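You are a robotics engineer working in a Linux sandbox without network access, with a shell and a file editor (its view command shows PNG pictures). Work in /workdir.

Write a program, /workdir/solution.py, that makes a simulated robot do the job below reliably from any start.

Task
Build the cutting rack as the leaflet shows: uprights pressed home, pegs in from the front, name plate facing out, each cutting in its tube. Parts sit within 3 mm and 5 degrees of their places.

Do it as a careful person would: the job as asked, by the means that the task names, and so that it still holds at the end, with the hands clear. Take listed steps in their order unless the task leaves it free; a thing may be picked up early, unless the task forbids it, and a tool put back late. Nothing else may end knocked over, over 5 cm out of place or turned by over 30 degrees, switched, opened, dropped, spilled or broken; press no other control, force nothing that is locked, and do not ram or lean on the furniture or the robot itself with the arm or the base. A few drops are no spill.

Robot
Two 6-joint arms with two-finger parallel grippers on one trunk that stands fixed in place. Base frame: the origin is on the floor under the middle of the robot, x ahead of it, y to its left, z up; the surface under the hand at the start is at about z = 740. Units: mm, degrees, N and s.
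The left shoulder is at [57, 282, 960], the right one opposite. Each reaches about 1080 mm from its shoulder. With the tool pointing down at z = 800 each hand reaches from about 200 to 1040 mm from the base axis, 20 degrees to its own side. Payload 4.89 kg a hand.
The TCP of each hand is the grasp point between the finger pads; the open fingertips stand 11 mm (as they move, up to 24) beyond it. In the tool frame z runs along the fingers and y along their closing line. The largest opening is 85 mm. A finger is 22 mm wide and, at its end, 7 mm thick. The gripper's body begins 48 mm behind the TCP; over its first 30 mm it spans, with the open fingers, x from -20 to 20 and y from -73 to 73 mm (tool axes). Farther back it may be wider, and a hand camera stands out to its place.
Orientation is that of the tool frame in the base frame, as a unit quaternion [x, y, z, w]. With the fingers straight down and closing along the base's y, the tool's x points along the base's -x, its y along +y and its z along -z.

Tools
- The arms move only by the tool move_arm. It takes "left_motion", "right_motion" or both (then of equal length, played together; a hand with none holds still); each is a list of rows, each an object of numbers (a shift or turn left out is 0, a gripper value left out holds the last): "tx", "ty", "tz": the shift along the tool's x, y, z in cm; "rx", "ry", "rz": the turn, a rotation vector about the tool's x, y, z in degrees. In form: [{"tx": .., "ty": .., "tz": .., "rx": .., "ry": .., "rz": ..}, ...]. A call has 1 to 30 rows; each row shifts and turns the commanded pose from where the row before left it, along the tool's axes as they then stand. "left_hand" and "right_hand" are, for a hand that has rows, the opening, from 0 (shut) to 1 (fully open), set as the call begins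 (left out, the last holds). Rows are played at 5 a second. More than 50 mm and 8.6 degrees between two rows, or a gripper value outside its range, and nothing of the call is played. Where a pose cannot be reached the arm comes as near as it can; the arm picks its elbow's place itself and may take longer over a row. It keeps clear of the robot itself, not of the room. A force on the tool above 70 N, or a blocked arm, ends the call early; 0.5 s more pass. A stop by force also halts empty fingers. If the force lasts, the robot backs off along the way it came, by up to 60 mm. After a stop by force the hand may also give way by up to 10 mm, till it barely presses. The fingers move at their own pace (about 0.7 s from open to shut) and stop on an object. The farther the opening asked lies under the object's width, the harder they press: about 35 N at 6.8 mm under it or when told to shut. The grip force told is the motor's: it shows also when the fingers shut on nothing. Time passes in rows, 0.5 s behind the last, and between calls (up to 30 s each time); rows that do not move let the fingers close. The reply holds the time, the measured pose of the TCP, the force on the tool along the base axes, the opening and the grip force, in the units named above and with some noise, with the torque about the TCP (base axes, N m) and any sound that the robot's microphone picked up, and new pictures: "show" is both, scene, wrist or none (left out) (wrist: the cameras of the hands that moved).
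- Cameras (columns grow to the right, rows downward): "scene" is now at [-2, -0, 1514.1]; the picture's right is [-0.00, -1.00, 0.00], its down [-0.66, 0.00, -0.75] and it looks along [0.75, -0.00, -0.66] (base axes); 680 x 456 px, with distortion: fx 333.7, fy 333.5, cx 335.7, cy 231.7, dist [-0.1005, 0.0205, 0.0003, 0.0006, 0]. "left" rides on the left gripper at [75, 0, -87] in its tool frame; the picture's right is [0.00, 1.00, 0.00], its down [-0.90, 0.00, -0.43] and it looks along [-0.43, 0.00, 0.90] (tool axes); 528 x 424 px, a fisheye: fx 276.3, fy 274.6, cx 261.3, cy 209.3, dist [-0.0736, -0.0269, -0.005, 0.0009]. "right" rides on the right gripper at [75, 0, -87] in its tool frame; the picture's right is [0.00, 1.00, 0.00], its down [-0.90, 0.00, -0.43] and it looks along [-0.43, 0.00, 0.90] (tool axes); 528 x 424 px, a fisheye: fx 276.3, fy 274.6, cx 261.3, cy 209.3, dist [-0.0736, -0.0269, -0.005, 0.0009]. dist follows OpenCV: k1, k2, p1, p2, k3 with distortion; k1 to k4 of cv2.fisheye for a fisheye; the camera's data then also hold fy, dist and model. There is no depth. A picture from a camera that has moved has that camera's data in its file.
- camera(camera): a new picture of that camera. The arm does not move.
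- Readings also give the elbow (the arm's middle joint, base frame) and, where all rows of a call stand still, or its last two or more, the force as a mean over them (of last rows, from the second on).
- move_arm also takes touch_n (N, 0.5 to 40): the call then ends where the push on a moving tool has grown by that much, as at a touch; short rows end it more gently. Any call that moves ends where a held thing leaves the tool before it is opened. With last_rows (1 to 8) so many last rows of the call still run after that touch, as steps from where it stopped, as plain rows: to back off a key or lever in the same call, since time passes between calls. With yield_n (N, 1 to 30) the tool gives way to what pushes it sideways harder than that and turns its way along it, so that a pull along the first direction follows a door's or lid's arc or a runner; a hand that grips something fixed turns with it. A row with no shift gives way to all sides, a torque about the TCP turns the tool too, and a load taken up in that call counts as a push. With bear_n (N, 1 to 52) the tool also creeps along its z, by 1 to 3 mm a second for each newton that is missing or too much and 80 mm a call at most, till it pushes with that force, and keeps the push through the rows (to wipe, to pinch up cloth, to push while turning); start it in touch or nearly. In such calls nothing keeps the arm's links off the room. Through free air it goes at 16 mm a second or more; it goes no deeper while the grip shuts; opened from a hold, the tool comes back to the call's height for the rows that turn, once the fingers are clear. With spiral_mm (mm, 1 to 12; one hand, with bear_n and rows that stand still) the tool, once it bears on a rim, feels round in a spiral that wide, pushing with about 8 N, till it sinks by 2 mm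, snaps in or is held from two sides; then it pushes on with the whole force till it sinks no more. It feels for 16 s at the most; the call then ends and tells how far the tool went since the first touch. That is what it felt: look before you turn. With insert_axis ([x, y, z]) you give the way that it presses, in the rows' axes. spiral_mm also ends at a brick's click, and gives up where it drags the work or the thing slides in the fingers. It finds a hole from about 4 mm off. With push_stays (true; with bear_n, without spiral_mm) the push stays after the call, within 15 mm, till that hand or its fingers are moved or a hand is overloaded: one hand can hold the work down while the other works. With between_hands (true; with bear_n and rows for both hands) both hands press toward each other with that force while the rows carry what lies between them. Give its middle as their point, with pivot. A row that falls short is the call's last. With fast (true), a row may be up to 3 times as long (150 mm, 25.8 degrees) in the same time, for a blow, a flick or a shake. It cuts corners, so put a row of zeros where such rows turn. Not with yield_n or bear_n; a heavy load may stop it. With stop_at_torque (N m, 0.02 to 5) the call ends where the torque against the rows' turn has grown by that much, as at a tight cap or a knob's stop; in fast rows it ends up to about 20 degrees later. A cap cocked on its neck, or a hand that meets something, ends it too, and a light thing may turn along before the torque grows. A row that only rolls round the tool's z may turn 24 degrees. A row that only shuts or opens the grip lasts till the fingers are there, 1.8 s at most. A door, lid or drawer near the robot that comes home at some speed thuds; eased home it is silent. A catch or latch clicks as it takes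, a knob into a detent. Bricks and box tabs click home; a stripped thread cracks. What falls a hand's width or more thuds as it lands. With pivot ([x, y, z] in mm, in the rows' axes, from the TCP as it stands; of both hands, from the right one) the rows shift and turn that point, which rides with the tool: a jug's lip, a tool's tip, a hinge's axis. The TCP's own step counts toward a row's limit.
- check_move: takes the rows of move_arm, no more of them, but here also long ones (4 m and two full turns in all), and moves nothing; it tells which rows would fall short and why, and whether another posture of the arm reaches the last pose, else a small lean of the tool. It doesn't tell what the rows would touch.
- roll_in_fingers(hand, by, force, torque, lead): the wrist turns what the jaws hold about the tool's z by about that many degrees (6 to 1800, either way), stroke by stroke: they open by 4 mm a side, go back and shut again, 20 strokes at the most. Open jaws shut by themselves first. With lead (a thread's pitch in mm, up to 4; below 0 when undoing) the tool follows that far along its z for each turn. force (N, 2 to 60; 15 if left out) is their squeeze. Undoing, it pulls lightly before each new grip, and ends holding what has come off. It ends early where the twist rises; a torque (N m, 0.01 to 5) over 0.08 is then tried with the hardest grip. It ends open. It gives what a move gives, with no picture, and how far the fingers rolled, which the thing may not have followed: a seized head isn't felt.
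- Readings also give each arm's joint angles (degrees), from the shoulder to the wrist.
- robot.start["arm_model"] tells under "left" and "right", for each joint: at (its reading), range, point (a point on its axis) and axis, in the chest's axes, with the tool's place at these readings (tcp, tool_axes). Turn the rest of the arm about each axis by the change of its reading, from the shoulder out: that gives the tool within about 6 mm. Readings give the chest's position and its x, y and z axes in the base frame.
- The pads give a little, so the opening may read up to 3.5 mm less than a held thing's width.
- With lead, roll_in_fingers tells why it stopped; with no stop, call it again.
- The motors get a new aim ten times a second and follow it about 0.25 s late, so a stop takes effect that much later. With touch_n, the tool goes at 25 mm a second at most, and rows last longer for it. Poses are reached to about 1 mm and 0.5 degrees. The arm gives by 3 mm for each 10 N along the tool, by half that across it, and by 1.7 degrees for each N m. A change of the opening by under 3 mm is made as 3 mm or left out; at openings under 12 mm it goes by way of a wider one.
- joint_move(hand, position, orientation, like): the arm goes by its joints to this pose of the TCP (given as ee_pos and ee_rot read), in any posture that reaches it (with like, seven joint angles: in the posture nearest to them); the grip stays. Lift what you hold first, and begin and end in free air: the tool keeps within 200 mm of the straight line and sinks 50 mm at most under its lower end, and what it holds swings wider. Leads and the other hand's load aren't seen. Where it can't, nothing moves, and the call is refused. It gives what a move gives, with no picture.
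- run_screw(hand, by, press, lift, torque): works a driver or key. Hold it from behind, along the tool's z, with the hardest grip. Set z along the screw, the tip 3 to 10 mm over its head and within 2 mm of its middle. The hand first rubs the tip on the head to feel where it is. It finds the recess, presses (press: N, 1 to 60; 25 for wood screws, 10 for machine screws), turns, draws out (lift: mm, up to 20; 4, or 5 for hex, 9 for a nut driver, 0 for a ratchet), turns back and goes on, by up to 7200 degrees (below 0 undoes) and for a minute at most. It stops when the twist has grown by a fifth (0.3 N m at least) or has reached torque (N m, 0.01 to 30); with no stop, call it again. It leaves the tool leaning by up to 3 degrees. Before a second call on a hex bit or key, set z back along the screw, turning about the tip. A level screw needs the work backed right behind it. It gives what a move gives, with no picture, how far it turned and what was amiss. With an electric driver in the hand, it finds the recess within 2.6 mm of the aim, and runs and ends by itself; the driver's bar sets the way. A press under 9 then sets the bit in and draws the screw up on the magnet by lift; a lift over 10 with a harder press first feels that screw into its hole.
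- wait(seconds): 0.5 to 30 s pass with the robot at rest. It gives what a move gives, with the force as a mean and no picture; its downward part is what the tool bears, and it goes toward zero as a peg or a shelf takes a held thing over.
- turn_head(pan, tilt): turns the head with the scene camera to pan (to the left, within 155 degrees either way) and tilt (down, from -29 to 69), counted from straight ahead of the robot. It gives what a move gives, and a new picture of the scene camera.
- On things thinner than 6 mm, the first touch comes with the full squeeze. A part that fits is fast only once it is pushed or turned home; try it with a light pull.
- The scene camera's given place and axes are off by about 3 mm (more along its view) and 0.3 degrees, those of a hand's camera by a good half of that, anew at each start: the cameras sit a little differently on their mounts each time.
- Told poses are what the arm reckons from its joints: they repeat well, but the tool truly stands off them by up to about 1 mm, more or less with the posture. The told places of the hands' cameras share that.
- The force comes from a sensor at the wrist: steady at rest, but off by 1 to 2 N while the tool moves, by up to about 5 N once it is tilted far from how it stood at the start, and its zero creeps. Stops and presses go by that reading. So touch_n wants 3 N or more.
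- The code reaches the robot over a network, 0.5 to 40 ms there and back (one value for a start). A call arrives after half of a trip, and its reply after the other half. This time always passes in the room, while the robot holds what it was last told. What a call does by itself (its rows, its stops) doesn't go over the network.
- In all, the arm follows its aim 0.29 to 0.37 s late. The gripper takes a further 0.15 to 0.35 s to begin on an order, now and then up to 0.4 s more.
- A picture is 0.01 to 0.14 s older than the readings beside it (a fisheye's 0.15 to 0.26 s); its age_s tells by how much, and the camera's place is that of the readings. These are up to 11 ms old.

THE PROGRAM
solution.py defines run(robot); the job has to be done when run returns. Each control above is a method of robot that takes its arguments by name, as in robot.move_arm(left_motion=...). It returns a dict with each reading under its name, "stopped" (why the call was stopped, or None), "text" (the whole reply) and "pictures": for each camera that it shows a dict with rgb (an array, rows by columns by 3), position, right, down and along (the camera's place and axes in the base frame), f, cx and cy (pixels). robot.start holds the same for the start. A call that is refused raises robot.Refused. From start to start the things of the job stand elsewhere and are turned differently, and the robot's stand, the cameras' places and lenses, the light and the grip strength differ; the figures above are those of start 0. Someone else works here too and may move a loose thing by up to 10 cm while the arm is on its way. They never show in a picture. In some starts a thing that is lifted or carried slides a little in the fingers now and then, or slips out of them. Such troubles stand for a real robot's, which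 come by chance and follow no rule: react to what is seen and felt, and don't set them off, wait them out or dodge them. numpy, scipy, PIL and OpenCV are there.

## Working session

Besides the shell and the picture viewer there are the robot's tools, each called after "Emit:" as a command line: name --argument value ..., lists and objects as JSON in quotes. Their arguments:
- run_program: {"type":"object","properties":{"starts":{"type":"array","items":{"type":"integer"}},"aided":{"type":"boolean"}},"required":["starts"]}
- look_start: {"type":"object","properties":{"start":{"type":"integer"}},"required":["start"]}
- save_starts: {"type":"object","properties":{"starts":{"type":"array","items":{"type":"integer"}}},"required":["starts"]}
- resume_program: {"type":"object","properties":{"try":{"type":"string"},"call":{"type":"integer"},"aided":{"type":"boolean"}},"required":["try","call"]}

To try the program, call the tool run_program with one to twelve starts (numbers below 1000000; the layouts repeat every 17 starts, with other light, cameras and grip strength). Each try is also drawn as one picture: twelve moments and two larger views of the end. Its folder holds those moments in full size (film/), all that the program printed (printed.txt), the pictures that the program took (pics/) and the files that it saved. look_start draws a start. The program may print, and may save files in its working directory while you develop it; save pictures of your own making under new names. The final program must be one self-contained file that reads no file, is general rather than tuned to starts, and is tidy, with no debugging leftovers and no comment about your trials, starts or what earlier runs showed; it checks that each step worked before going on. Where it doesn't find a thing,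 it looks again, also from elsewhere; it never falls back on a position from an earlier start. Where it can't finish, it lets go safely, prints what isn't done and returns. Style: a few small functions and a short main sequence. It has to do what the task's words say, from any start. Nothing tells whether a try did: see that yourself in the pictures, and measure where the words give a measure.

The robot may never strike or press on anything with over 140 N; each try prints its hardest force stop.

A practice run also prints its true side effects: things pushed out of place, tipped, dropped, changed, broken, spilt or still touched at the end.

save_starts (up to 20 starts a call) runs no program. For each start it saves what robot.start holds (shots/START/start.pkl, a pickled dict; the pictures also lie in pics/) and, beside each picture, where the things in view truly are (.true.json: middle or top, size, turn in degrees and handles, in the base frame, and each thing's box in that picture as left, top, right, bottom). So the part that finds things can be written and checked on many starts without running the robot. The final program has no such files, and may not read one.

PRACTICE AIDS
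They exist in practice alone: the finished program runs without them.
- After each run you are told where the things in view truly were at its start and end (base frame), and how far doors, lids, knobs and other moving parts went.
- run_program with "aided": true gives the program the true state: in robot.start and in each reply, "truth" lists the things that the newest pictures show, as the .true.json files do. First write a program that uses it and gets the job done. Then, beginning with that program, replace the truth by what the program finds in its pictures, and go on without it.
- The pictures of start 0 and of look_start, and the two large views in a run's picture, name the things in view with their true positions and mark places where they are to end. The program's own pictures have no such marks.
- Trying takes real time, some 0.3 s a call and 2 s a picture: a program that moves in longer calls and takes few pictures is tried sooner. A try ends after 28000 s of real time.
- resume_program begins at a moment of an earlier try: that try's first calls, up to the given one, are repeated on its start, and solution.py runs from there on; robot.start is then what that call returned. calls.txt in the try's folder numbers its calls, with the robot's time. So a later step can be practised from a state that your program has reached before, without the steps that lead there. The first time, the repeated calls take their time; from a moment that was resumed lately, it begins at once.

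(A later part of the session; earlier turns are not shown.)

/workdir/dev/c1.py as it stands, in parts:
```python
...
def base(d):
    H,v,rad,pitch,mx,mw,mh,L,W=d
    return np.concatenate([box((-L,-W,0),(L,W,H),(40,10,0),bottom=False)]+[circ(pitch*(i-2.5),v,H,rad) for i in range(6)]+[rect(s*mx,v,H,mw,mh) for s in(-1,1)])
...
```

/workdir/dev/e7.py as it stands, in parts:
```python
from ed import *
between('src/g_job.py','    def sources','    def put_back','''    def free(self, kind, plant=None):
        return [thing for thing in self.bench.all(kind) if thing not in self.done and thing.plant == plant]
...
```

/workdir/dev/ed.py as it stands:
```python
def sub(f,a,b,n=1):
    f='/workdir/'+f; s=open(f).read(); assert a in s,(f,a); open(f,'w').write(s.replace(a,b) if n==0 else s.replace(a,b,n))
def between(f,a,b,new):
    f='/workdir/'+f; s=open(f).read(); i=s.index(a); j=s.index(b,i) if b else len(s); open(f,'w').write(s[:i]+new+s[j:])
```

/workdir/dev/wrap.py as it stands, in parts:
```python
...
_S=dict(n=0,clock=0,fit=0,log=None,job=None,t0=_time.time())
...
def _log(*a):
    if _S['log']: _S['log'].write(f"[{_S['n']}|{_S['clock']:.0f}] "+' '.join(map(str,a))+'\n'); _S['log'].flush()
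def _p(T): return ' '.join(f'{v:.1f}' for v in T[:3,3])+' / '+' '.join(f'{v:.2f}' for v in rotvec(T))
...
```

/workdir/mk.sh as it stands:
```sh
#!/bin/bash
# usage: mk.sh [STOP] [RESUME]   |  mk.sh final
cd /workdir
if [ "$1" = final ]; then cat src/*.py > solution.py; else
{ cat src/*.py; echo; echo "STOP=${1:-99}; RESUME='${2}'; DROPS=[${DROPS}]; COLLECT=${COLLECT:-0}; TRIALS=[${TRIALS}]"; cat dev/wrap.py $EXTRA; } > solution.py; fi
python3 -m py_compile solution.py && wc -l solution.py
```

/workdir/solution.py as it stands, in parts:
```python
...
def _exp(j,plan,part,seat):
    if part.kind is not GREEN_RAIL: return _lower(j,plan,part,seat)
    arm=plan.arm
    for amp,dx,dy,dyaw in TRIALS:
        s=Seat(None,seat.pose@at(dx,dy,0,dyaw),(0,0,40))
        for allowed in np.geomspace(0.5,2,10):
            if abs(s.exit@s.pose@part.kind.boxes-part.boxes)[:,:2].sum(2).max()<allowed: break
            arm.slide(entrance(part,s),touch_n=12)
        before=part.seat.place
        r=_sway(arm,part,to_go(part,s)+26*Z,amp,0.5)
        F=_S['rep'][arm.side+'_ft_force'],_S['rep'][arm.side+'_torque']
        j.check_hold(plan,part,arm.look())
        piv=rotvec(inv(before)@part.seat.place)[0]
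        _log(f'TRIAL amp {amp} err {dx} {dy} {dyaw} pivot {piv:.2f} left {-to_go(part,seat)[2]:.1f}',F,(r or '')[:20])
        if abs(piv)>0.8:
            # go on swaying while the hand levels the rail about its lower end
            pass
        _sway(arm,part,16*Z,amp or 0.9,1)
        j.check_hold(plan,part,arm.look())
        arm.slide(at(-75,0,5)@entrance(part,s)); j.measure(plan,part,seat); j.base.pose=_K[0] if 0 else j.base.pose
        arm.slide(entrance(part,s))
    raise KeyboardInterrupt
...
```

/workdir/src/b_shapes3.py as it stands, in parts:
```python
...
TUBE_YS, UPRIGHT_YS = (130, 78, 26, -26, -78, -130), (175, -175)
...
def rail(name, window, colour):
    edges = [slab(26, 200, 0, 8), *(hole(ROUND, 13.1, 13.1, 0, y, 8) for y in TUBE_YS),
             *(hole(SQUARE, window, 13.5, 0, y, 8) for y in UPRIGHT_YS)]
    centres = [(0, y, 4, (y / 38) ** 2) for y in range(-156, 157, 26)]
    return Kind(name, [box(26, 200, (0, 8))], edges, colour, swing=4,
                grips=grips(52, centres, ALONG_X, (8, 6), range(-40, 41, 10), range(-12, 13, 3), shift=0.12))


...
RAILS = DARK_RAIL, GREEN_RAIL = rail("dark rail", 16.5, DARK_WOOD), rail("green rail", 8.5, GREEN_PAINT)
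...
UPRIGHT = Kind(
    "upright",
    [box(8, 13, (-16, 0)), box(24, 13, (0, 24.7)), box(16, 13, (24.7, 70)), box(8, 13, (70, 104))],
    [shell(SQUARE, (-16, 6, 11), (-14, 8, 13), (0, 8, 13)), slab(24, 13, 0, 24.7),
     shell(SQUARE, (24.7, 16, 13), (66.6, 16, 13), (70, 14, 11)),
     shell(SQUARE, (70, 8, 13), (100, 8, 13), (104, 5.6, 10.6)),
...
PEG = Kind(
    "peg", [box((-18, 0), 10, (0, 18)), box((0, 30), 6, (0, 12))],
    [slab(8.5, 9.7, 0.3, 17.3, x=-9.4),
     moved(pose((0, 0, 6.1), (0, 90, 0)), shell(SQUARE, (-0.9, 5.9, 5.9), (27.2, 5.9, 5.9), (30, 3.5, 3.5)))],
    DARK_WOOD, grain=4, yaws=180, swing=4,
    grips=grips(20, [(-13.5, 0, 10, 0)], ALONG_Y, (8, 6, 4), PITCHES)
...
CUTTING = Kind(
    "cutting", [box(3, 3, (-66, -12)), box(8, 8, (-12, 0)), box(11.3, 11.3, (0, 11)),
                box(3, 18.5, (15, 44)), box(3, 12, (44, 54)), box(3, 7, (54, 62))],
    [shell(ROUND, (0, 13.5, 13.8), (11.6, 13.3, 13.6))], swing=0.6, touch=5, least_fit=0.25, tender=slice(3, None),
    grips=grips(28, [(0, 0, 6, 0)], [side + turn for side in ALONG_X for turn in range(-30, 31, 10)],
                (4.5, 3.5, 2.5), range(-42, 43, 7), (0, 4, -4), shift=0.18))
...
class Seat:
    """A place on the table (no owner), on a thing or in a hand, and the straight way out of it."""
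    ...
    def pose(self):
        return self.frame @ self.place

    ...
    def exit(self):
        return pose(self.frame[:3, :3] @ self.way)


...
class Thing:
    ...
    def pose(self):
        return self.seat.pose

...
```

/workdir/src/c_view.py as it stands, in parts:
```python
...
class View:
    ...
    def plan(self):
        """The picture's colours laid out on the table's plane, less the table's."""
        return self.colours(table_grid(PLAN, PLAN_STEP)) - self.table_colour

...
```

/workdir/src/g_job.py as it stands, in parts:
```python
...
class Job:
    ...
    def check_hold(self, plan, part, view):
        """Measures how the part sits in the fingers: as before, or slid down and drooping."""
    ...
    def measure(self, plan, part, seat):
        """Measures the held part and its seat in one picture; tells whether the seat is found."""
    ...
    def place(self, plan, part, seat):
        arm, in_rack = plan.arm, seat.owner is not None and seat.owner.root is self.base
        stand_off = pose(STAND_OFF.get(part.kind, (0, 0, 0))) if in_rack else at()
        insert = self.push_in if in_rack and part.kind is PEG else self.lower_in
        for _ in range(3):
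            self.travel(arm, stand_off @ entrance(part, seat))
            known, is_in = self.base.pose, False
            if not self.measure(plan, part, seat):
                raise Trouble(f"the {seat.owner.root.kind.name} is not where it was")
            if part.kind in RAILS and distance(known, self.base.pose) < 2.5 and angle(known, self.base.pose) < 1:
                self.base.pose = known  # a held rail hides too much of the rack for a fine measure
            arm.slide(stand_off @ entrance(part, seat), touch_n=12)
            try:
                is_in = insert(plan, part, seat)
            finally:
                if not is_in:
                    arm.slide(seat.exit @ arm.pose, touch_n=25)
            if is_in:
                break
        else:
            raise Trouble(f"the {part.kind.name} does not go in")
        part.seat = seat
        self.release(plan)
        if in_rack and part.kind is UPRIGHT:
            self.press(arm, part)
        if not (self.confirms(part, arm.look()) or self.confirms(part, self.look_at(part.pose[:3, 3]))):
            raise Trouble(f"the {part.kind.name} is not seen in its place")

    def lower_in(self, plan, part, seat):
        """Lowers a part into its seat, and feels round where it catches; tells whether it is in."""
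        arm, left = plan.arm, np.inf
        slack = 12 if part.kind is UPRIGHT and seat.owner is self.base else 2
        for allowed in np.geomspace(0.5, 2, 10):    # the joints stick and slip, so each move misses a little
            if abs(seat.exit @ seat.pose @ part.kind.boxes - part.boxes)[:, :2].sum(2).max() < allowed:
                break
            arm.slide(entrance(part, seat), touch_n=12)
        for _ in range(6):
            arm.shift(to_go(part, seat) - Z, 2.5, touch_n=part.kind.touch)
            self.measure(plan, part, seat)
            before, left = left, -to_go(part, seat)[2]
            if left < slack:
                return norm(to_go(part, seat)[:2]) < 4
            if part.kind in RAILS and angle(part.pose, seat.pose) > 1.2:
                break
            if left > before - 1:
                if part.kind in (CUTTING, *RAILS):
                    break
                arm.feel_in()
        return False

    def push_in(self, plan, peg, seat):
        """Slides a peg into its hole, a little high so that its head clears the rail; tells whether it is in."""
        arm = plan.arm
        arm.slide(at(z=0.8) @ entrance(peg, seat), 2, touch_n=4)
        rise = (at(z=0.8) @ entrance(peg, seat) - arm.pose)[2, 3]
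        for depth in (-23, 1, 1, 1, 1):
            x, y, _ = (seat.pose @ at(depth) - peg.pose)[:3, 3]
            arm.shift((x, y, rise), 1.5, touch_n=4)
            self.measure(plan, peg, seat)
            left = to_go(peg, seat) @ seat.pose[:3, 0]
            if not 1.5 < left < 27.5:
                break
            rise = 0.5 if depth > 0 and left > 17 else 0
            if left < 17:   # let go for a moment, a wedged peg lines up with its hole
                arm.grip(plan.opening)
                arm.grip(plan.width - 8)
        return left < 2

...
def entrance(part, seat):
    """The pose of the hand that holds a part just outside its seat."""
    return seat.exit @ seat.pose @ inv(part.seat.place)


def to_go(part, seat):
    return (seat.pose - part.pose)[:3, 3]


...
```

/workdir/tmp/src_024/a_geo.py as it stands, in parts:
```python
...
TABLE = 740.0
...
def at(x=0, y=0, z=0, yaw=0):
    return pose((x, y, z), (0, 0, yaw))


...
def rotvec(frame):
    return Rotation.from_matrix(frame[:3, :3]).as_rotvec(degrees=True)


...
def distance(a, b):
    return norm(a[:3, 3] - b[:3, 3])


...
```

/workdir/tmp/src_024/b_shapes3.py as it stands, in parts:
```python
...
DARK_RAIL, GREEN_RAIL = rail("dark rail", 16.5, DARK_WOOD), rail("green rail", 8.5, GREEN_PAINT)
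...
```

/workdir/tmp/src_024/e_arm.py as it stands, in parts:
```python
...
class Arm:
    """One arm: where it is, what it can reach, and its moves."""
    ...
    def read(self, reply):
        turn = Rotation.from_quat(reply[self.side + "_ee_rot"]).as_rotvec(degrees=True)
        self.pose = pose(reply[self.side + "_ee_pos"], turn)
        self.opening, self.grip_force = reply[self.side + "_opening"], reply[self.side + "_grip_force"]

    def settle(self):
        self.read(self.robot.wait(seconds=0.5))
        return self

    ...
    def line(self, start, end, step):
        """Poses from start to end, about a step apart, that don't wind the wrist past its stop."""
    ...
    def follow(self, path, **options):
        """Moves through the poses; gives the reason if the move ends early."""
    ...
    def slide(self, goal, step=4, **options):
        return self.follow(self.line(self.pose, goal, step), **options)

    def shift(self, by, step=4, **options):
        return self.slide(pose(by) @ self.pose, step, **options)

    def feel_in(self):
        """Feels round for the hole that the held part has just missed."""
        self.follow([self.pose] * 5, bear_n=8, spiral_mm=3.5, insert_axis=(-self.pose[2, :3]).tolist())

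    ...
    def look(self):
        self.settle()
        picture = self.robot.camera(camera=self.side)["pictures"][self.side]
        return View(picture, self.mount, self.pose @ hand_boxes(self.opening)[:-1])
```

```bash
cd /workdir; sed -n 14,42p runs/032_start128/log.txt | cut -c1-170; cat dev/t16.py; cat dev/sf.py
```

```text
[168|283]   fit6 v168 green rail HELD sup 0.84 d 0.0 -0.1 0.0 / 0.03 0.03 0.06
[168|283]   fit7 v168 green rail HELD sup 0.83 d 0.2 -0.2 -0.1 / 0.03 0.16 -0.01
[168|283]   fit8 v168 green rail HELD sup 0.90 d 0.4 -0.0 -0.2 / 0.01 -0.02 0.00
[168|283]   fit9 v168 base sup 0.55 d -0.2 0.2 0.0 / 0.00 0.00 -0.25  at 795.9 43.3 -5.79
[169|284]   r move touch_n=12 err [-0.1 -0.1  0.3] 0.03yaw F [-0.4, -1.3, -1.2] T-0.01 52.4 
[170|288]   r move touch_n=12 err [ 0.4 -0.2  0.3] 0.05yaw F [-1.4, -1.2, -1.5] T-0.04 52.4 
[171|289]   r move touch_n=12 err [-0.3 -0.1 -0.1] 0.05yaw F [-1.0, -0.7, -0.9] T-0.05 52.4 
[172|295]   r move touch_n=12 err [0.6 0.2 0.8] -0.13yaw F [-1.7, 5.8, 1.1] T-0.19 52.4 
[174|296]   fit10 v174 green rail HELD sup 0.81 d 0.0 0.1 0.1 / -0.02 -0.26 0.01
[174|296]   fit11 v174 green rail HELD sup 0.94 d 0.5 0.1 0.1 / -0.01 -0.64 -0.07
[174|296]   fit12 v174 green rail HELD sup 0.94 d 0.1 0.0 -0.0 / -0.01 0.01 -0.02
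[174|296] TRIAL amp 0 err 0 0 0 pivot 0.62 left 27.1 ([-1.7, 5.8, 1.1], [0.25, -0.08, -0.19]) 
[175|300]   r move touch_n=12 err [-0.3  0.6 -2.8] 0.37yaw F [0.3, 5.7, -2.3] T0.04 52.4 
[177|301]   fit13 v177 green rail HELD sup 0.36 d 0.0 0.0 0.0 / 0.00 0.00 0.00
[177|301]   fit14 v177 green rail HELD sup 0.93 d 0.3 0.2 -1.0 / 0.01 2.81 0.22
[177|301]   fit15 v177 green rail HELD sup 0.94 d 0.1 -0.0 -0.0 / -0.00 0.02 0.03
[180|307]   fit16 v180 green rail HELD sup 0.40 d 0.0 0.0 -0.0 / 0.00 0.00 -0.00
[180|307]   fit17 v180 green rail HELD sup 0.49 d 0.0 0.0 -0.0 / 0.00 0.00 -0.00
[180|307]   fit18 v180 green rail HELD sup 0.49 d 0.0 0.0 -0.0 / 0.00 0.00 -0.00
[180|307] TROUBLE in check_hold : the green rail has moved in the fingers
[181|310]   r move touch_n=25 err [-0.6  0.2  0.3] -0.00yaw F [-0.9, -0.4, -1.8] T-0.09 52.8 
[181|310] RECOVER green rail
[181|310] PLACE green rail [954.4  10.5 752. ]
[184|314]   fit19 v184 green rail HELD sup 0.47 d 0.0 0.0 0.0 / -0.00 0.00 -0.00
[184|314]   fit20 v184 green rail HELD sup 0.57 d 0.0 0.1 -0.8 / 0.02 1.22 0.18
[184|314]   fit21 v184 green rail HELD sup 0.65 d 0.0 -0.0 0.0 / 0.03 0.20 0.22
[185|315]   r move touch_n=12 err [0.5 0.5 0.3] 0.04yaw F [-0.3, 0.2, -1.6] T-0.03 52.8 
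[186|317]   r move touch_n=12 err [-0.5  0.4 -0.1] 0.01yaw F [-0.7, -0.4, -1.2] T-0.06 52.8 
[187|317]   r move touch_n=12 err [ 0.2 -0.6 -0.8] 0.03yaw F [0.5, -0.5, -1.5] T0.00 52.8 
from lib import *
# raw views side by side: t16.py run k ids...
run=glob.glob(f'/workdir/runs/{sys.argv[1]}*')[0]; k=float(sys.argv[2])
ims=[cv2.resize(lv(f'{run}/v{n}.pkl').lens['rgb'],None,fx=k,fy=k,interpolation=cv2.INTER_CUBIC)[::-1,::-1] for n in sys.argv[3:]]
rows=[stack(ims[i:i+2],1) for i in range(0,len(ims),2)]
save('/workdir/tmp/a.png',stack(rows,0))
# show fits: sf.py run idx... ; crop around thing, raw | overlay
from lib import *
run=glob.glob(f'/workdir/runs/{sys.argv[1]}*')[0]; rows=[]; k=float(os.environ.get('K',3)); w=int(os.environ.get('W',260))
for i in sys.argv[2:]:
    b,t,ids,spread,frame=ul(f'{run}/f{i}.pkl'); v=lv(f'{run}/v{ids[0]}.pkl')
    t2=KINDS[t.kind.name]; sup=b.fit(t,[v],spread,frame)
    E=np.concatenate([x.edges for x in b.family(t)]); E=visible_edges(v,E,grown(b.boxes(),-1.5)); print(i,t.kind.name,len(E),round(float(sup),2))
    raw=cv2.resize(v.lens['rgb'],None,fx=k,fy=k,interpolation=cv2.INTER_CUBIC); P=E[:,0].mean(0) if len(E) else t.pose[:3,3]
    rows.append(stack([crop(raw,v,P,k,w),crop(overlay(v,E,k,raw.copy()),v,P,k,w)],int(os.environ.get('AX',0))))
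save('/workdir/tmp/a.png',stack(rows,1-int(os.environ.get('AX',0))))
```

```bash
cd /workdir; cat > dev/exp1.py <<'EOF'

def _sway(arm,part,by,amp,step,**o):
    n=4*int(np.ceil(norm(by)/step/4)); c=at(*part.pose[:3,3])
    path=[pose(by*(i+1)/n)@c@at(yaw=amp*(1,0,-1,0)[i%4])@inv(c)@arm.pose for i in range(n)]
    return arm.follow(path,**o)
def _exp(j,plan,part,seat):
    if part.kind is not GREEN_RAIL: return _lower(j,plan,part,seat)
    arm=plan.arm
    try:
      for y,amp,dx,dy,dyaw in TRIALS:
        s=Seat(None,seat.pose@at(dx,dy,0,dyaw),(0,0,42))
        for allowed in np.geomspace(0.5,2,10):
            if abs(s.exit@s.pose@part.kind.boxes-part.boxes)[:,:2].sum(2).max()<allowed: break
            arm.slide(entrance(part,s),touch_n=12)
        before=part.seat.place; p0=arm.pose; arm.settle(); F0=np.array(_S['rep'][arm.side+'_ft_force']+_S['rep'][arm.side+'_torque'])
        r=_sway(arm,part,to_go(part,s)+22*Z,amp,0.7,yield_n=y)
        _log(_S['text'][:300])
        arm.settle(); F=np.array(_S['rep'][arm.side+'_ft_force']+_S['rep'][arm.side+'_torque'])-F0
        j.check_hold(plan,part,arm.look())
        piv=rotvec(inv(before)@part.seat.place)[0]
        _log(f'TRIAL y {y} amp {amp} err {dx} {dy} {dyaw} pivot {piv:.2f} off',_p(inv(seat.pose)@part.pose),'F',F[:3],np.round(F[3:],2).tolist(),(r or '')[:20])
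        _sway(arm,part,30*Z,amp,1,yield_n=y)
        j.check_hold(plan,part,arm.look())
        _log('  out',_p(inv(seat.pose)@part.pose))
        arm.slide(entrance(part,s))
    except Trouble: pass
    _S['stop']=1; Arm.follow=lambda *a,**k:None
    raise KeyboardInterrupt
_lower=Job.lower_in; Job.lower_in=_exp
EOF
EXTRA=dev/exp1.py TRIALS="(1.5,0,0,0,0),(1.5,0,0,1,0),(1.5,0,0,2,0),(1.5,0,0,-1,0),(1.5,0,1.5,1,0),(1.5,0,-1.5,1,0),(1.5,0,0,1,0.5),(1.5,0,0,1,-0.5)" ./mk.sh 99 /workdir/runs/031_start128/ck3.pkl
```

```text
1320 solution.py
```

Emit:
resume_program --try "031_start128" --call 148

```text
start 128: the program ran to its end; ended at 469 s after 128 calls; force stops 0; side effects: rack rail green is still touched; picture: runs/033_start128/film.png
truly, at the start (base frame, mm): rack base middle [796.0, 43.0, 756.0], turned -95.0 degrees; locking peg middle [710.0, 388.0, 749.0], turned -85.0 degrees; locking peg middle [679.0, 439.0, 749.0], turned -95.0 degrees; dark rail middle [685.0, 50.0, 756.0], turned -90.0 degrees; green rail middle [954.0, 10.0, 756.0], turned -96.0 degrees; rooting tube middle [666.0, 305.0, 808.0], turned -86.0 degrees; pothos cutting middle [854.0, -323.0, 812.0], turned -90.0 degrees; rooting tube middle [721.0, 308.0, 808.0], turned -86.0 degrees; inch plant cutting middle [884.0, 455.0, 812.0], turned -99.0 degrees; rooting tube middle [775.0, 312.0, 808.0], turned -86.0 degrees; coleus cutting middle [765.0, 474.0, 812.0], turned -99.0 degrees; rooting tube middle [642.0, -215.0, 808.0], turned -88.0 degrees; pothos cutting middle [974.0, -324.0, 812.0], turned -90.0 degrees; rooting tube middle [697.0, -213.0, 808.0], turned -88.0 degrees; inch plant cutting middle [825.0, 465.0, 812.0], turned -99.0 degrees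; rooting tube middle [752.0, -211.0, 808.0], turned -88.0 degrees
truly, at the end (base frame, mm): rack base middle [800.0, 52.0, 756.0], turned -95.0 degrees; locking peg middle [710.0, 388.0, 749.0], turned -85.0 degrees; locking peg middle [679.0, 439.0, 749.0], turned -95.0 degrees; dark rail middle [805.0, 51.0, 793.0], turned -95.0 degrees; green rail middle [799.0, 44.0, 880.0], turned -96.0 degrees; rooting tube middle [666.0, 305.0, 808.0], turned -86.0 degrees; pothos cutting middle [854.0, -323.0, 812.0], turned -90.0 degrees; rooting tube middle [721.0, 308.0, 808.0], turned -86.0 degrees; inch plant cutting middle [884.0, 455.0, 812.0], turned -99.0 degrees; rooting tube middle [775.0, 312.0, 808.0], turned -86.0 degrees; coleus cutting middle [765.0, 474.0, 812.0], turned -99.0 degrees; rooting tube middle [642.0, -215.0, 808.0], turned -88.0 degrees; pothos cutting middle [974.0, -324.0, 812.0], turned -90.0 degrees; rooting tube middle [697.0, -213.0, 808.0], turned -88.0 degrees; inch plant cutting middle [825.0, 465.0, 812.0], turned -99.0 degrees; rooting tube middle [752.0, -211.0, 808.0], turned -88.0 degrees
```

```bash
cd /workdir; grep -A1 'TRIAL\|TROUBLE\|!!\| out \|yield' runs/033_start128/log.txt | grep -v 'fit\|^--\|touch_n' | cut -c1-190
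```

```text
[174|298]   r move yield_n=1.5 err [-0.2  0.5  0.5] -0.10yaw F [0.0, -0.3, -1.4] T0.01 52.4 
[174|298] clock: 298.0
[177|300] TRIAL y 1.5 amp 0 err 0 0 0 pivot 0.02 off -0.3 0.5 22.7 / 0.11 -0.34 -0.11 F [0.  0.4 0.4] [-0.06, -0.02, 0.02] 
[179|308]   r move yield_n=1.5 err [ 0.4 -0.3  0.5] -0.07yaw F [-0.4, 0.1, -1.1] T-0.06 52.4 
[181|309]   out 0.4 0.1 53.0 / -0.14 -0.25 -0.11
[187|320]   r move yield_n=1.5 err [-0.2  0.2 -1. ] 0.15yaw F [-0.4, -1.1, -0.1] T-0.02 52.4 
[187|320] clock: 319.7
[190|322] TRIAL y 1.5 amp 0 err 0 1 0 pivot -0.14 off -0.1 1.3 21.4 / -0.28 -0.45 0.09 F [-0.1 -0.1  0.9] [-0.03, -0.03, 0.05] 
[192|330]   r move yield_n=1.5 err [0.  0.1 0. ] -0.10yaw F [0.2, -0.9, -1.2] T-0.02 52.4 
[194|330]   out -0.0 1.4 51.4 / -0.15 -0.63 0.08
[198|340]   r move yield_n=1.5 err [-0.1 -0.7  0.4] 0.01yaw F [-0.9, -2.9, 0.8] T-0.05 52.4 
[198|340] clock: 340.4
[201|342] TRIAL y 1.5 amp 0 err 0 2 0 pivot 0.02 off 0.0 1.3 22.5 / -0.13 -0.66 0.02 F [-1.3 -1.7  1.3] [-0.07, -0.16, -0.07] 
[203|350]   r move yield_n=1.5 err [-0.3 -0.2  0.3] 0.15yaw F [0.5, 0.4, -0.5] T-0.01 52.4 
[205|351]   out -0.4 0.5 52.2 / -1.30 -0.78 -0.20
[211|363]   r move yield_n=1.5 err [-0.2  0.8  0.4] 0.24yaw F [-0.1, 2.3, 0.2] T-0.05 52.4 
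[211|363] clock: 362.7
[214|365] TRIAL y 1.5 amp 0 err 0 -1 0 pivot -0.19 off -0.3 -0.1 22.7 / 0.26 -0.07 0.01 F [0.5 1.6 0.7] [0.21, 0.02, 0.04] 
[216|372]   r move yield_n=1.5 err [-1.   2.1 -0.9] 0.37yaw F [0.0, 7.8, -3.3] T0.26 52.4 
[218|374]   out -1.5 1.2 47.5 / -7.04 0.13 -0.47
[231|391]   r move yield_n=1.5 err [-0.7 -0.2  2.2] -0.05yaw F [-5.5, -12.8, 4.2] T0.07 52.4 
[231|391] clock: 390.9
[234|393] TRIAL y 1.5 amp 0 err 1.5 1 0 pivot 0.13 off 1.2 0.8 24.4 / 0.34 0.13 -0.20 F [-2.4 -1.8  4.5] [0.1, 0.01, -0.02] 
[236|401]   r move yield_n=1.5 err [0.5 5.8 0.6] 0.27yaw F [-0.5, 0.2, -1.0] T-0.06 52.4 
[238|402]   out 1.4 6.3 53.3 / -1.93 -0.20 -0.46
[243|413]   r move yield_n=1.5 err [ 1.2 -0.2 10.7] 0.87yaw F [0.4, 2.1, 17.5] T0.30 51.9 
[243|413] clock: 412.7
[246|415] TRIAL y 1.5 amp 0 err -1.5 1 0 pivot -0.50 off -0.7 1.0 35.4 / 0.13 -0.71 0.78 F [ 1.5  2.4 18.4] [0.19, 0.13, 0.42] 
[248|422]   r move yield_n=1.5 err [-0.4 -0.6  0.1] -0.22yaw F [-0.6, -0.1, -1.2] T-0.06 51.9 
[250|423]   out -0.7 0.5 65.9 / 0.40 -0.67 0.60
[254|433]   r move yield_n=1.5 err [-0.2 -0.1 11.7] 0.60yaw F [-0.4, -0.5, 20.5] T-0.03 51.9 
[254|433] clock: 433.4
[257|435] TRIAL y 1.5 amp 0 err 0 1 0.5 pivot -2.47 off -0.8 1.1 35.2 / -0.01 0.76 0.75 F [ 0.7 -0.1 21.3] [0.21, 0.12, 0.09] 
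[259|443]   r move yield_n=1.5 err [-0.2  0.  -0.1] -0.03yaw F [-0.1, -0.2, -0.8] T-0.03 51.9 
[261|444]   out -0.9 0.9 64.9 / 0.07 0.70 0.67
[269|458]   r move yield_n=1.5 err [-1.5  1.   8.5] -0.10yaw F [-4.8, 0.1, 15.4] T-0.11 51.9 
[269|458] clock: 457.9
[272|460] TRIAL y 1.5 amp 0 err 0 1 -0.5 pivot -0.60 off -1.2 1.9 35.4 / 0.10 -0.00 -0.35 F [-4.2  0.7 16.5] [0.29, -0.02, 0.03] 
[273|467]   r move yield_n=1.5 err [ 17.   -4.4 -11.5] 0.13yaw F [-0.2, -0.2, -0.9] T0.00 51.9 fell short
[275|468]   out 16.2 -1.5 49.8 / -3.74 -0.10 -0.28
[276|469] END real 301
```

```bash
cd /workdir; python3 - <<'EOF'
s=open('dev/exp1.py').read()
s=s.replace("22*Z,amp,0.7,yield_n=y)","27.5*Z,amp,0.5,yield_n=y,touch_n=12)").replace("        _log(_S['text'][:300])\n","").replace("(0,0,42)","(0,0,40)")
s=s.replace("_sway(arm,part,30*Z,amp,1,yield_n=y)","arm.shift(22*Z,2)")
open('dev/exp1.py','w').write(s)
EOF
T=""; for e in 0,0.6,0 1.5,0.6,0 -1.5,0.6,0 0,0.6,0.55 0,0.6,-0.55 1,0.6,0.55 -1,0.6,-0.55 0,0.6,0.9 0,0.6,-0.9; do T="$T(1.5,0.9,$e),(1.5,0,$e),"; done; EXTRA=dev/exp1.py TRIALS="$T" ./mk.sh 99 /workdir/runs/031_start128/ck3.pkl
```

```text
1319 solution.py
```

Emit:
resume_program --try "031_start128" --call 148

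```text
start 128: the program ran to its end; ended at 610 s after 253 calls; force stops 0; side effects: rack rail green is still touched; picture: runs/034_start128/film.png
truly, at the start (base frame, mm): rack base middle [796.0, 43.0, 756.0], turned -95.0 degrees; locking peg middle [710.0, 388.0, 749.0], turned -85.0 degrees; locking peg middle [679.0, 439.0, 749.0], turned -95.0 degrees; dark rail middle [685.0, 50.0, 756.0], turned -90.0 degrees; green rail middle [954.0, 10.0, 756.0], turned -96.0 degrees; rooting tube middle [666.0, 305.0, 808.0], turned -86.0 degrees; pothos cutting middle [854.0, -323.0, 812.0], turned -90.0 degrees; rooting tube middle [721.0, 308.0, 808.0], turned -86.0 degrees; inch plant cutting middle [884.0, 455.0, 812.0], turned -99.0 degrees; rooting tube middle [775.0, 312.0, 808.0], turned -86.0 degrees; coleus cutting middle [765.0, 474.0, 812.0], turned -99.0 degrees; rooting tube middle [642.0, -215.0, 808.0], turned -88.0 degrees; pothos cutting middle [974.0, -324.0, 812.0], turned -90.0 degrees; rooting tube middle [697.0, -213.0, 808.0], turned -88.0 degrees; inch plant cutting middle [825.0, 465.0, 812.0], turned -99.0 degrees; rooting tube middle [752.0, -211.0, 808.0], turned -88.0 degrees
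truly, at the end (base frame, mm): rack base middle [796.0, 43.0, 756.0], turned -95.0 degrees; locking peg middle [710.0, 388.0, 749.0], turned -85.0 degrees; locking peg middle [679.0, 439.0, 749.0], turned -95.0 degrees; dark rail middle [801.0, 43.0, 793.0], turned -96.0 degrees; green rail middle [800.0, 44.0, 877.0], turned -96.0 degrees; rooting tube middle [666.0, 305.0, 808.0], turned -86.0 degrees; pothos cutting middle [854.0, -323.0, 812.0], turned -90.0 degrees; rooting tube middle [721.0, 308.0, 808.0], turned -86.0 degrees; inch plant cutting middle [884.0, 455.0, 812.0], turned -99.0 degrees; rooting tube middle [775.0, 312.0, 808.0], turned -86.0 degrees; coleus cutting middle [765.0, 474.0, 812.0], turned -99.0 degrees; rooting tube middle [642.0, -215.0, 808.0], turned -88.0 degrees; pothos cutting middle [974.0, -324.0, 812.0], turned -90.0 degrees; rooting tube middle [697.0, -213.0, 808.0], turned -88.0 degrees; inch plant cutting middle [825.0, 465.0, 812.0], turned -99.0 degrees; rooting tube middle [752.0, -211.0, 808.0], turned -88.0 degrees
```

```bash
cd /workdir; grep 'TRIAL\|TROUBLE\|!!\| out ' runs/034_start128/log.txt | cut -c1-170; grep -m3 yield runs/034_start128/log.txt
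```

```text
[179|301] TRIAL y 1.5 amp 0.9 err 0 0.6 0 pivot 0.16 off -0.4 0.2 26.3 / -0.83 1.27 -0.07 F [ 1.1  0.2 -0.1] [-0.01, 0.14, 0.07] 
[182|305]   out 0.5 0.2 48.3 / -0.81 1.27 -0.11
[194|320] TRIAL y 1.5 amp 0 err 0 0.6 0 pivot 0.05 off 0.3 -0.4 28.2 / 0.55 -0.04 0.07 F [-0.3  1.   0.4] [-0.11, 0.02, 0.08] 
[197|324]   out 1.0 -1.1 49.1 / 0.32 -0.02 -0.18
[210|341] TRIAL y 1.5 amp 0.9 err 1.5 0.6 0 pivot -0.22 off 0.4 0.4 28.0 / -0.61 1.95 0.07 F [-0.6  0.1  0.9] [-0.02, 0.18, 0.16] 
[213|345]   out 0.5 0.3 49.0 / -0.89 1.79 -0.07
[221|357] TRIAL y 1.5 amp 0 err 1.5 0.6 0 pivot -0.02 off 0.6 -0.3 29.0 / -1.35 1.60 0.32 F [-0.1  0.6  1.6] [-0.04, 0.03, -0.02] 
[224|361]   out 0.4 0.1 47.2 / -4.95 1.67 0.06
[234|375] TRIAL y 1.5 amp 0.9 err -1.5 0.6 0 pivot -0.25 off -0.5 0.2 30.9 / 0.63 -0.37 0.02 F [ 2.  -0.8  0.9] [0.08, 0.09, 0.17] 
[237|379]   out -0.9 0.1 53.6 / 0.56 -0.34 -0.12
[246|391] TRIAL y 1.5 amp 0 err -1.5 0.6 0 pivot -0.36 off -1.1 0.1 28.4 / -1.23 0.03 -0.28 F [ 0.  -0.1  2. ] [-0.13, -0.01, 0.02] 
[249|396]   out -1.0 -0.1 49.8 / -1.22 0.13 -0.30
[260|410] TRIAL y 1.5 amp 0.9 err 0 0.6 0.55 pivot -0.36 off -0.2 0.5 29.6 / 0.29 0.56 0.09 F [-0.6  0.3 -0.6] [0.1, 0.03, -0.56] 
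[263|414]   out 0.3 0.6 49.1 / -3.16 0.50 0.11
[275|430] TRIAL y 1.5 amp 0 err 0 0.6 0.55 pivot -0.88 off 0.8 0.2 29.3 / -0.86 -0.81 0.12 F [-1.5  0.5  0.7] [-0.13, -0.09, -0.08] 
[278|434]   out 1.0 0.2 51.3 / -0.80 -0.91 0.17
[291|450] TRIAL y 1.5 amp 0.9 err 0 0.6 -0.55 pivot -0.57 off -0.5 -0.3 28.1 / -0.90 -0.29 -0.22 F [-0.5  0.2  1.9] [-0.08, -0.11, 0.02] 
[294|455]   out -0.1 -0.3 50.3 / -1.02 -0.18 -0.42
[303|468] TRIAL y 1.5 amp 0 err 0 0.6 -0.55 pivot -0.16 off 0.8 0.4 30.1 / 0.40 -0.12 -0.11 F [-0.5 -0.3 -0.5] [0.01, -0.03, 0.01] 
[306|472]   out 0.6 -0.1 52.3 / 0.36 -0.10 -0.15
[314|484] TRIAL y 1.5 amp 0.9 err 1 0.6 0.55 pivot -1.60 off 0.9 -0.3 28.3 / -1.59 -0.54 0.33 F [-0.5  0.3  0.4] [0.05, -0.01, -0.11] 
[317|488]   out 0.8 0.3 46.4 / -5.90 -0.63 0.33
[325|501] TRIAL y 1.5 amp 0 err 1 0.6 0.55 pivot -2.97 off 1.3 -0.1 30.1 / -0.89 -0.54 0.17 F [-0.2 -1.9  0.8] [0.03, -0.05, -0.12] 
[328|505]   out 1.5 0.1 51.3 / -0.85 -0.54 -0.07
[337|518] TRIAL y 1.5 amp 0.9 err -1 0.6 -0.55 pivot -0.11 off -0.2 -0.3 31.7 / -0.00 -0.57 -0.23 F [1.  0.3 3.1] [-0.12, -0.15, 0.21] 
[340|522]   out -0.2 0.2 52.9 / -0.37 -0.44 -0.58
[350|536] TRIAL y 1.5 amp 0 err -1 0.6 -0.55 pivot -0.23 off 0.6 -0.8 29.2 / -0.69 0.42 -0.36 F [ 0.4  0.2 -0.1] [-0.02, 0.05, 0.06] 
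[353|540]   out 0.6 -0.5 51.5 / -0.75 0.37 -0.38
[364|555] TRIAL y 1.5 amp 0.9 err 0 0.6 0.9 pivot 0.22 off -1.5 0.8 33.8 / 0.19 -0.84 0.88 F [-0.7 -1.1  3.3] [-0.1, -0.01, -0.3] 
[367|559]   out -1.8 2.4 54.9 / 0.18 -0.81 1.35
[373|570] TRIAL y 1.5 amp 0 err 0 0.6 0.9 pivot -0.21 off 2.4 0.8 33.9 / -0.42 0.10 0.81 F [-1.   0.   3.1] [-0.03, 0.06, 0.02] 
[376|574]   out 2.5 1.7 54.8 / -0.36 0.12 0.78
[386|588] TRIAL y 1.5 amp 0.9 err 0 0.6 -0.9 pivot -0.00 off 0.6 0.1 29.0 / 0.33 -0.26 -0.41 F [ 0.1 -0.7  0.7] [0.06, -0.08, 0.25] 
[389|592]   out 1.6 0.2 50.9 / 0.19 -0.39 -0.90
[397|604] TRIAL y 1.5 amp 0 err 0 0.6 -0.9 pivot -0.10 off 0.3 -0.1 30.3 / -0.24 -0.88 -0.39 F [-0.6  0.7  1.5] [-0.21, -0.08, -0.08] 
[400|608]   out 0.6 0.3 52.2 / -0.19 -0.99 -0.40
[176|299]   r move yield_n=1.5 touch_n=12 err [ 0.  -0.  -0.4] 0.14yaw F [0.9, -1.0, -0.9] T0.07 52.4 
[191|318]   r move yield_n=1.5 touch_n=12 err [ 0.5 -1.1  0.6] 0.17yaw F [0.2, 0.0, -0.9] T0.11 52.4 
[207|339]   r move yield_n=1.5 touch_n=12 err [-0.5 -0.   1. ] 0.20yaw F [-1.3, -0.5, 0.3] T0.10 52.4 
```

```bash
cd /workdir; cat dev/ed.py; cd dev; python3 - <<'EOF'
from ed import *
sub('g_job.py','''        insert = self.push_in if in_rack and part.kind is PEG else self.lower_in
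''','''        special = {PEG: self.push_in, DARK_RAIL: self.thread, GREEN_RAIL: self.thread} if in_rack else {}
        insert = special.get(part.kind, self.lower_in)
''')
between('g_job.py','    def lower_in(self, plan, part, seat):','    def push_in(self','''    def lower_in(self, plan, part, seat):
        """Lowers a part into its seat, and feels round where it catches; tells whether it is in."""
        arm, left = plan.arm, np.inf
        slack = 12 if part.kind is UPRIGHT and seat.owner is self.base else 2
        line_up(arm, part, seat)
        for _ in range(6):
            arm.shift(to_go(part, seat) - Z, 2.5, touch_n=part.kind.touch)
            self.measure(plan, part, seat)
            before, left = left, -to_go(part, seat)[2]
            if left < slack:
                return norm(to_go(part, seat)[:2]) < 4
            if left > before - 1:
                if part.kind is CUTTING:
                    break
                arm.feel_in()
        return False

    def thread(self, plan, rail, seat):
        """Eases a rail down the uprights, swaying it where an end hangs; tells whether it is on both."""
        arm, height, sway, stalls = plan.arm, seat.way[2], 0, 0
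        line_up(arm, rail, seat)
        while height > 2.5 and stalls < 4:
            aim = max(height - 7, -1)
            path = arm.line(arm.pose, at(z=aim) @ seat.pose @ inv(rail.seat.place), 0.5 if sway else 1)
            turns = sway * np.sin(np.arange(len(path))[::-1] * np.pi / 2)
            arm.follow([seat.pose @ at(yaw=turn) @ inv(seat.pose) @ tool for turn, tool in zip(turns, path)],
                       yield_n=1.5, touch_n=12)
            self.check_hold(plan, rail, arm.look())
            before, height = height, max((rail.pose @ at(y=y) - seat.pose)[2, 3] for y in UPRIGHT_YS)
            sway, stalls = 0.9 * (height > aim + 2.5), stalls + (height > before - 1)
        return seat.pose[2, 3] + height < self.base.pose[2, 3] + 24 + 104 - 1.5

''')
sub('g_job.py','''def to_go(part, seat):''','''def line_up(arm, part, seat):
    """Brings a held part exactly before its seat. The joints stick and slip, so each move misses a little."""
    for allowed in np.geomspace(0.5, 2, 10):
        if abs(seat.exit @ seat.pose @ part.kind.boxes - part.boxes)[:, :2].sum(2).max() < allowed:
            return
        arm.slide(entrance(part, seat), touch_n=12)


def to_go(part, seat):''')
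EOF
cd ..; cat > dev/exp2.py <<'EOF'

_thread=Job.thread
def _thr(j,plan,rail,seat):
    rng=np.random.default_rng(int(abs(j.base.pose[:2,3]).sum()*100)+_S['n'])
    e=rng.choice((-1,1),3)*rng.uniform(0.5,1,3)*TRIALS[0]
    s=Seat(seat.owner,seat.place@at(e[0],e[1],0,e[2]),seat.way); _log('THREAD',rail.kind.name,'err',np.round(e,2).tolist())
    r=_thread(j,plan,rail,s); _log('THREADED',r,_p(inv(seat.pose)@rail.pose)); return r
Job.thread=_thr
_ch=Job.check_hold
def _ch2(j,plan,part,view):
    _ch(j,plan,part,view)
    if part.kind in RAILS and distance(part.pose,j.base.pose)<150: _log('  ENDS',[round(float((part.pose@at(y=y))[2,3]-TABLE-(48.7 if part.kind is DARK_RAIL else 94)),1) for y in UPRIGHT_YS])
Job.check_hold=_ch2
EOF
EXTRA=dev/exp2.py TRIALS="(1.0,1.0,0.4)" ./mk.sh 4
```

```text
def sub(f,a,b,n=1):
    f='/workdir/'+f; s=open(f).read(); assert a in s,(f,a); open(f,'w').write(s.replace(a,b) if n==0 else s.replace(a,b,n))
def between(f,a,b,new):
    f='/workdir/'+f; s=open(f).read(); i=s.index(a); j=s.index(b,i) if b else len(s); open(f,'w').write(s[:i]+new+s[j:])
1304 solution.pyTraceback (most recent call last):
  File "<stdin>", line 2, in <module>
  File "/workdir/dev/ed.py", line 2, in sub
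    f='/workdir/'+f; s=open(f).read(); assert a in s,(f,a); open(f,'w').write(s.replace(a,b) if n==0 else s.replace(a,b,n))
                       ~~~~^^^
FileNotFoundError: [Errno 2] No such file or directory: '/workdir/g_job.py'
```

```bash
cd /workdir/dev; python3 - <<'EOF'
from ed import *
G='src/g_job.py'
sub(G,'''        insert = self.push_in if in_rack and part.kind is PEG else self.lower_in
''','''        special = {PEG: self.push_in, DARK_RAIL: self.thread, GREEN_RAIL: self.thread} if in_rack else {}
        insert = special.get(part.kind, self.lower_in)
''')
between(G,'    def lower_in(self, plan, part, seat):','    def push_in(self','''    def lower_in(self, plan, part, seat):
        """Lowers a part into its seat, and feels round where it catches; tells whether it is in."""
        arm, left = plan.arm, np.inf
        slack = 12 if part.kind is UPRIGHT and seat.owner is self.base else 2
        line_up(arm, part, seat)
        for _ in range(6):
            arm.shift(to_go(part, seat) - Z, 2.5, touch_n=part.kind.touch)
            self.measure(plan, part, seat)
            before, left = left, -to_go(part, seat)[2]
            if left < slack:
                return norm(to_go(part, seat)[:2]) < 4
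            if left > before - 1:
                if part.kind is CUTTING:
                    break
                arm.feel_in()
        return False

    def thread(self, plan, rail, seat):
        """Eases a rail down the uprights, swaying it where an end hangs; tells whether it is on both."""
        arm, height, sway, stalls = plan.arm, seat.way[2], 0, 0
        line_up(arm, rail, seat)
        while height > 2.5 and stalls < 4:
            aim = max(height - 7, -1)
            path = arm.line(arm.pose, at(z=aim) @ seat.pose @ inv(rail.seat.place), 0.5 if sway else 1)
            turns = sway * np.sin(np.arange(len(path))[::-1] * np.pi / 2)
            arm.follow([seat.pose @ at(yaw=turn) @ inv(seat.pose) @ tool for turn, tool in zip(turns, path)],
                       yield_n=1.5, touch_n=12)
            self.check_hold(plan, rail, arm.look())
            before, height = height, max((rail.pose @ at(y=y) - seat.pose)[2, 3] for y in UPRIGHT_YS)
            sway, stalls = 0.9 * (height > aim + 2.5), stalls + (height > before - 1)
        return seat.pose[2, 3] + height < self.base.pose[2, 3] + 24 + 104 - 1.5

''')
sub(G,'''def to_go(part, seat):''','''def line_up(arm, part, seat):
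    """Brings a held part exactly before its seat. The joints stick and slip, so each move misses a little."""
    for allowed in np.geomspace(0.5, 2, 10):
        if abs(seat.exit @ seat.pose @ part.kind.boxes - part.boxes)[:, :2].sum(2).max() < allowed:
            return
        arm.slide(entrance(part, seat), touch_n=12)


def to_go(part, seat):''')
EOF
cd ..; EXTRA=dev/exp2.py TRIALS="(1.0,1.0,0.4)" ./mk.sh 4
```

```text
1323 solution.py
```

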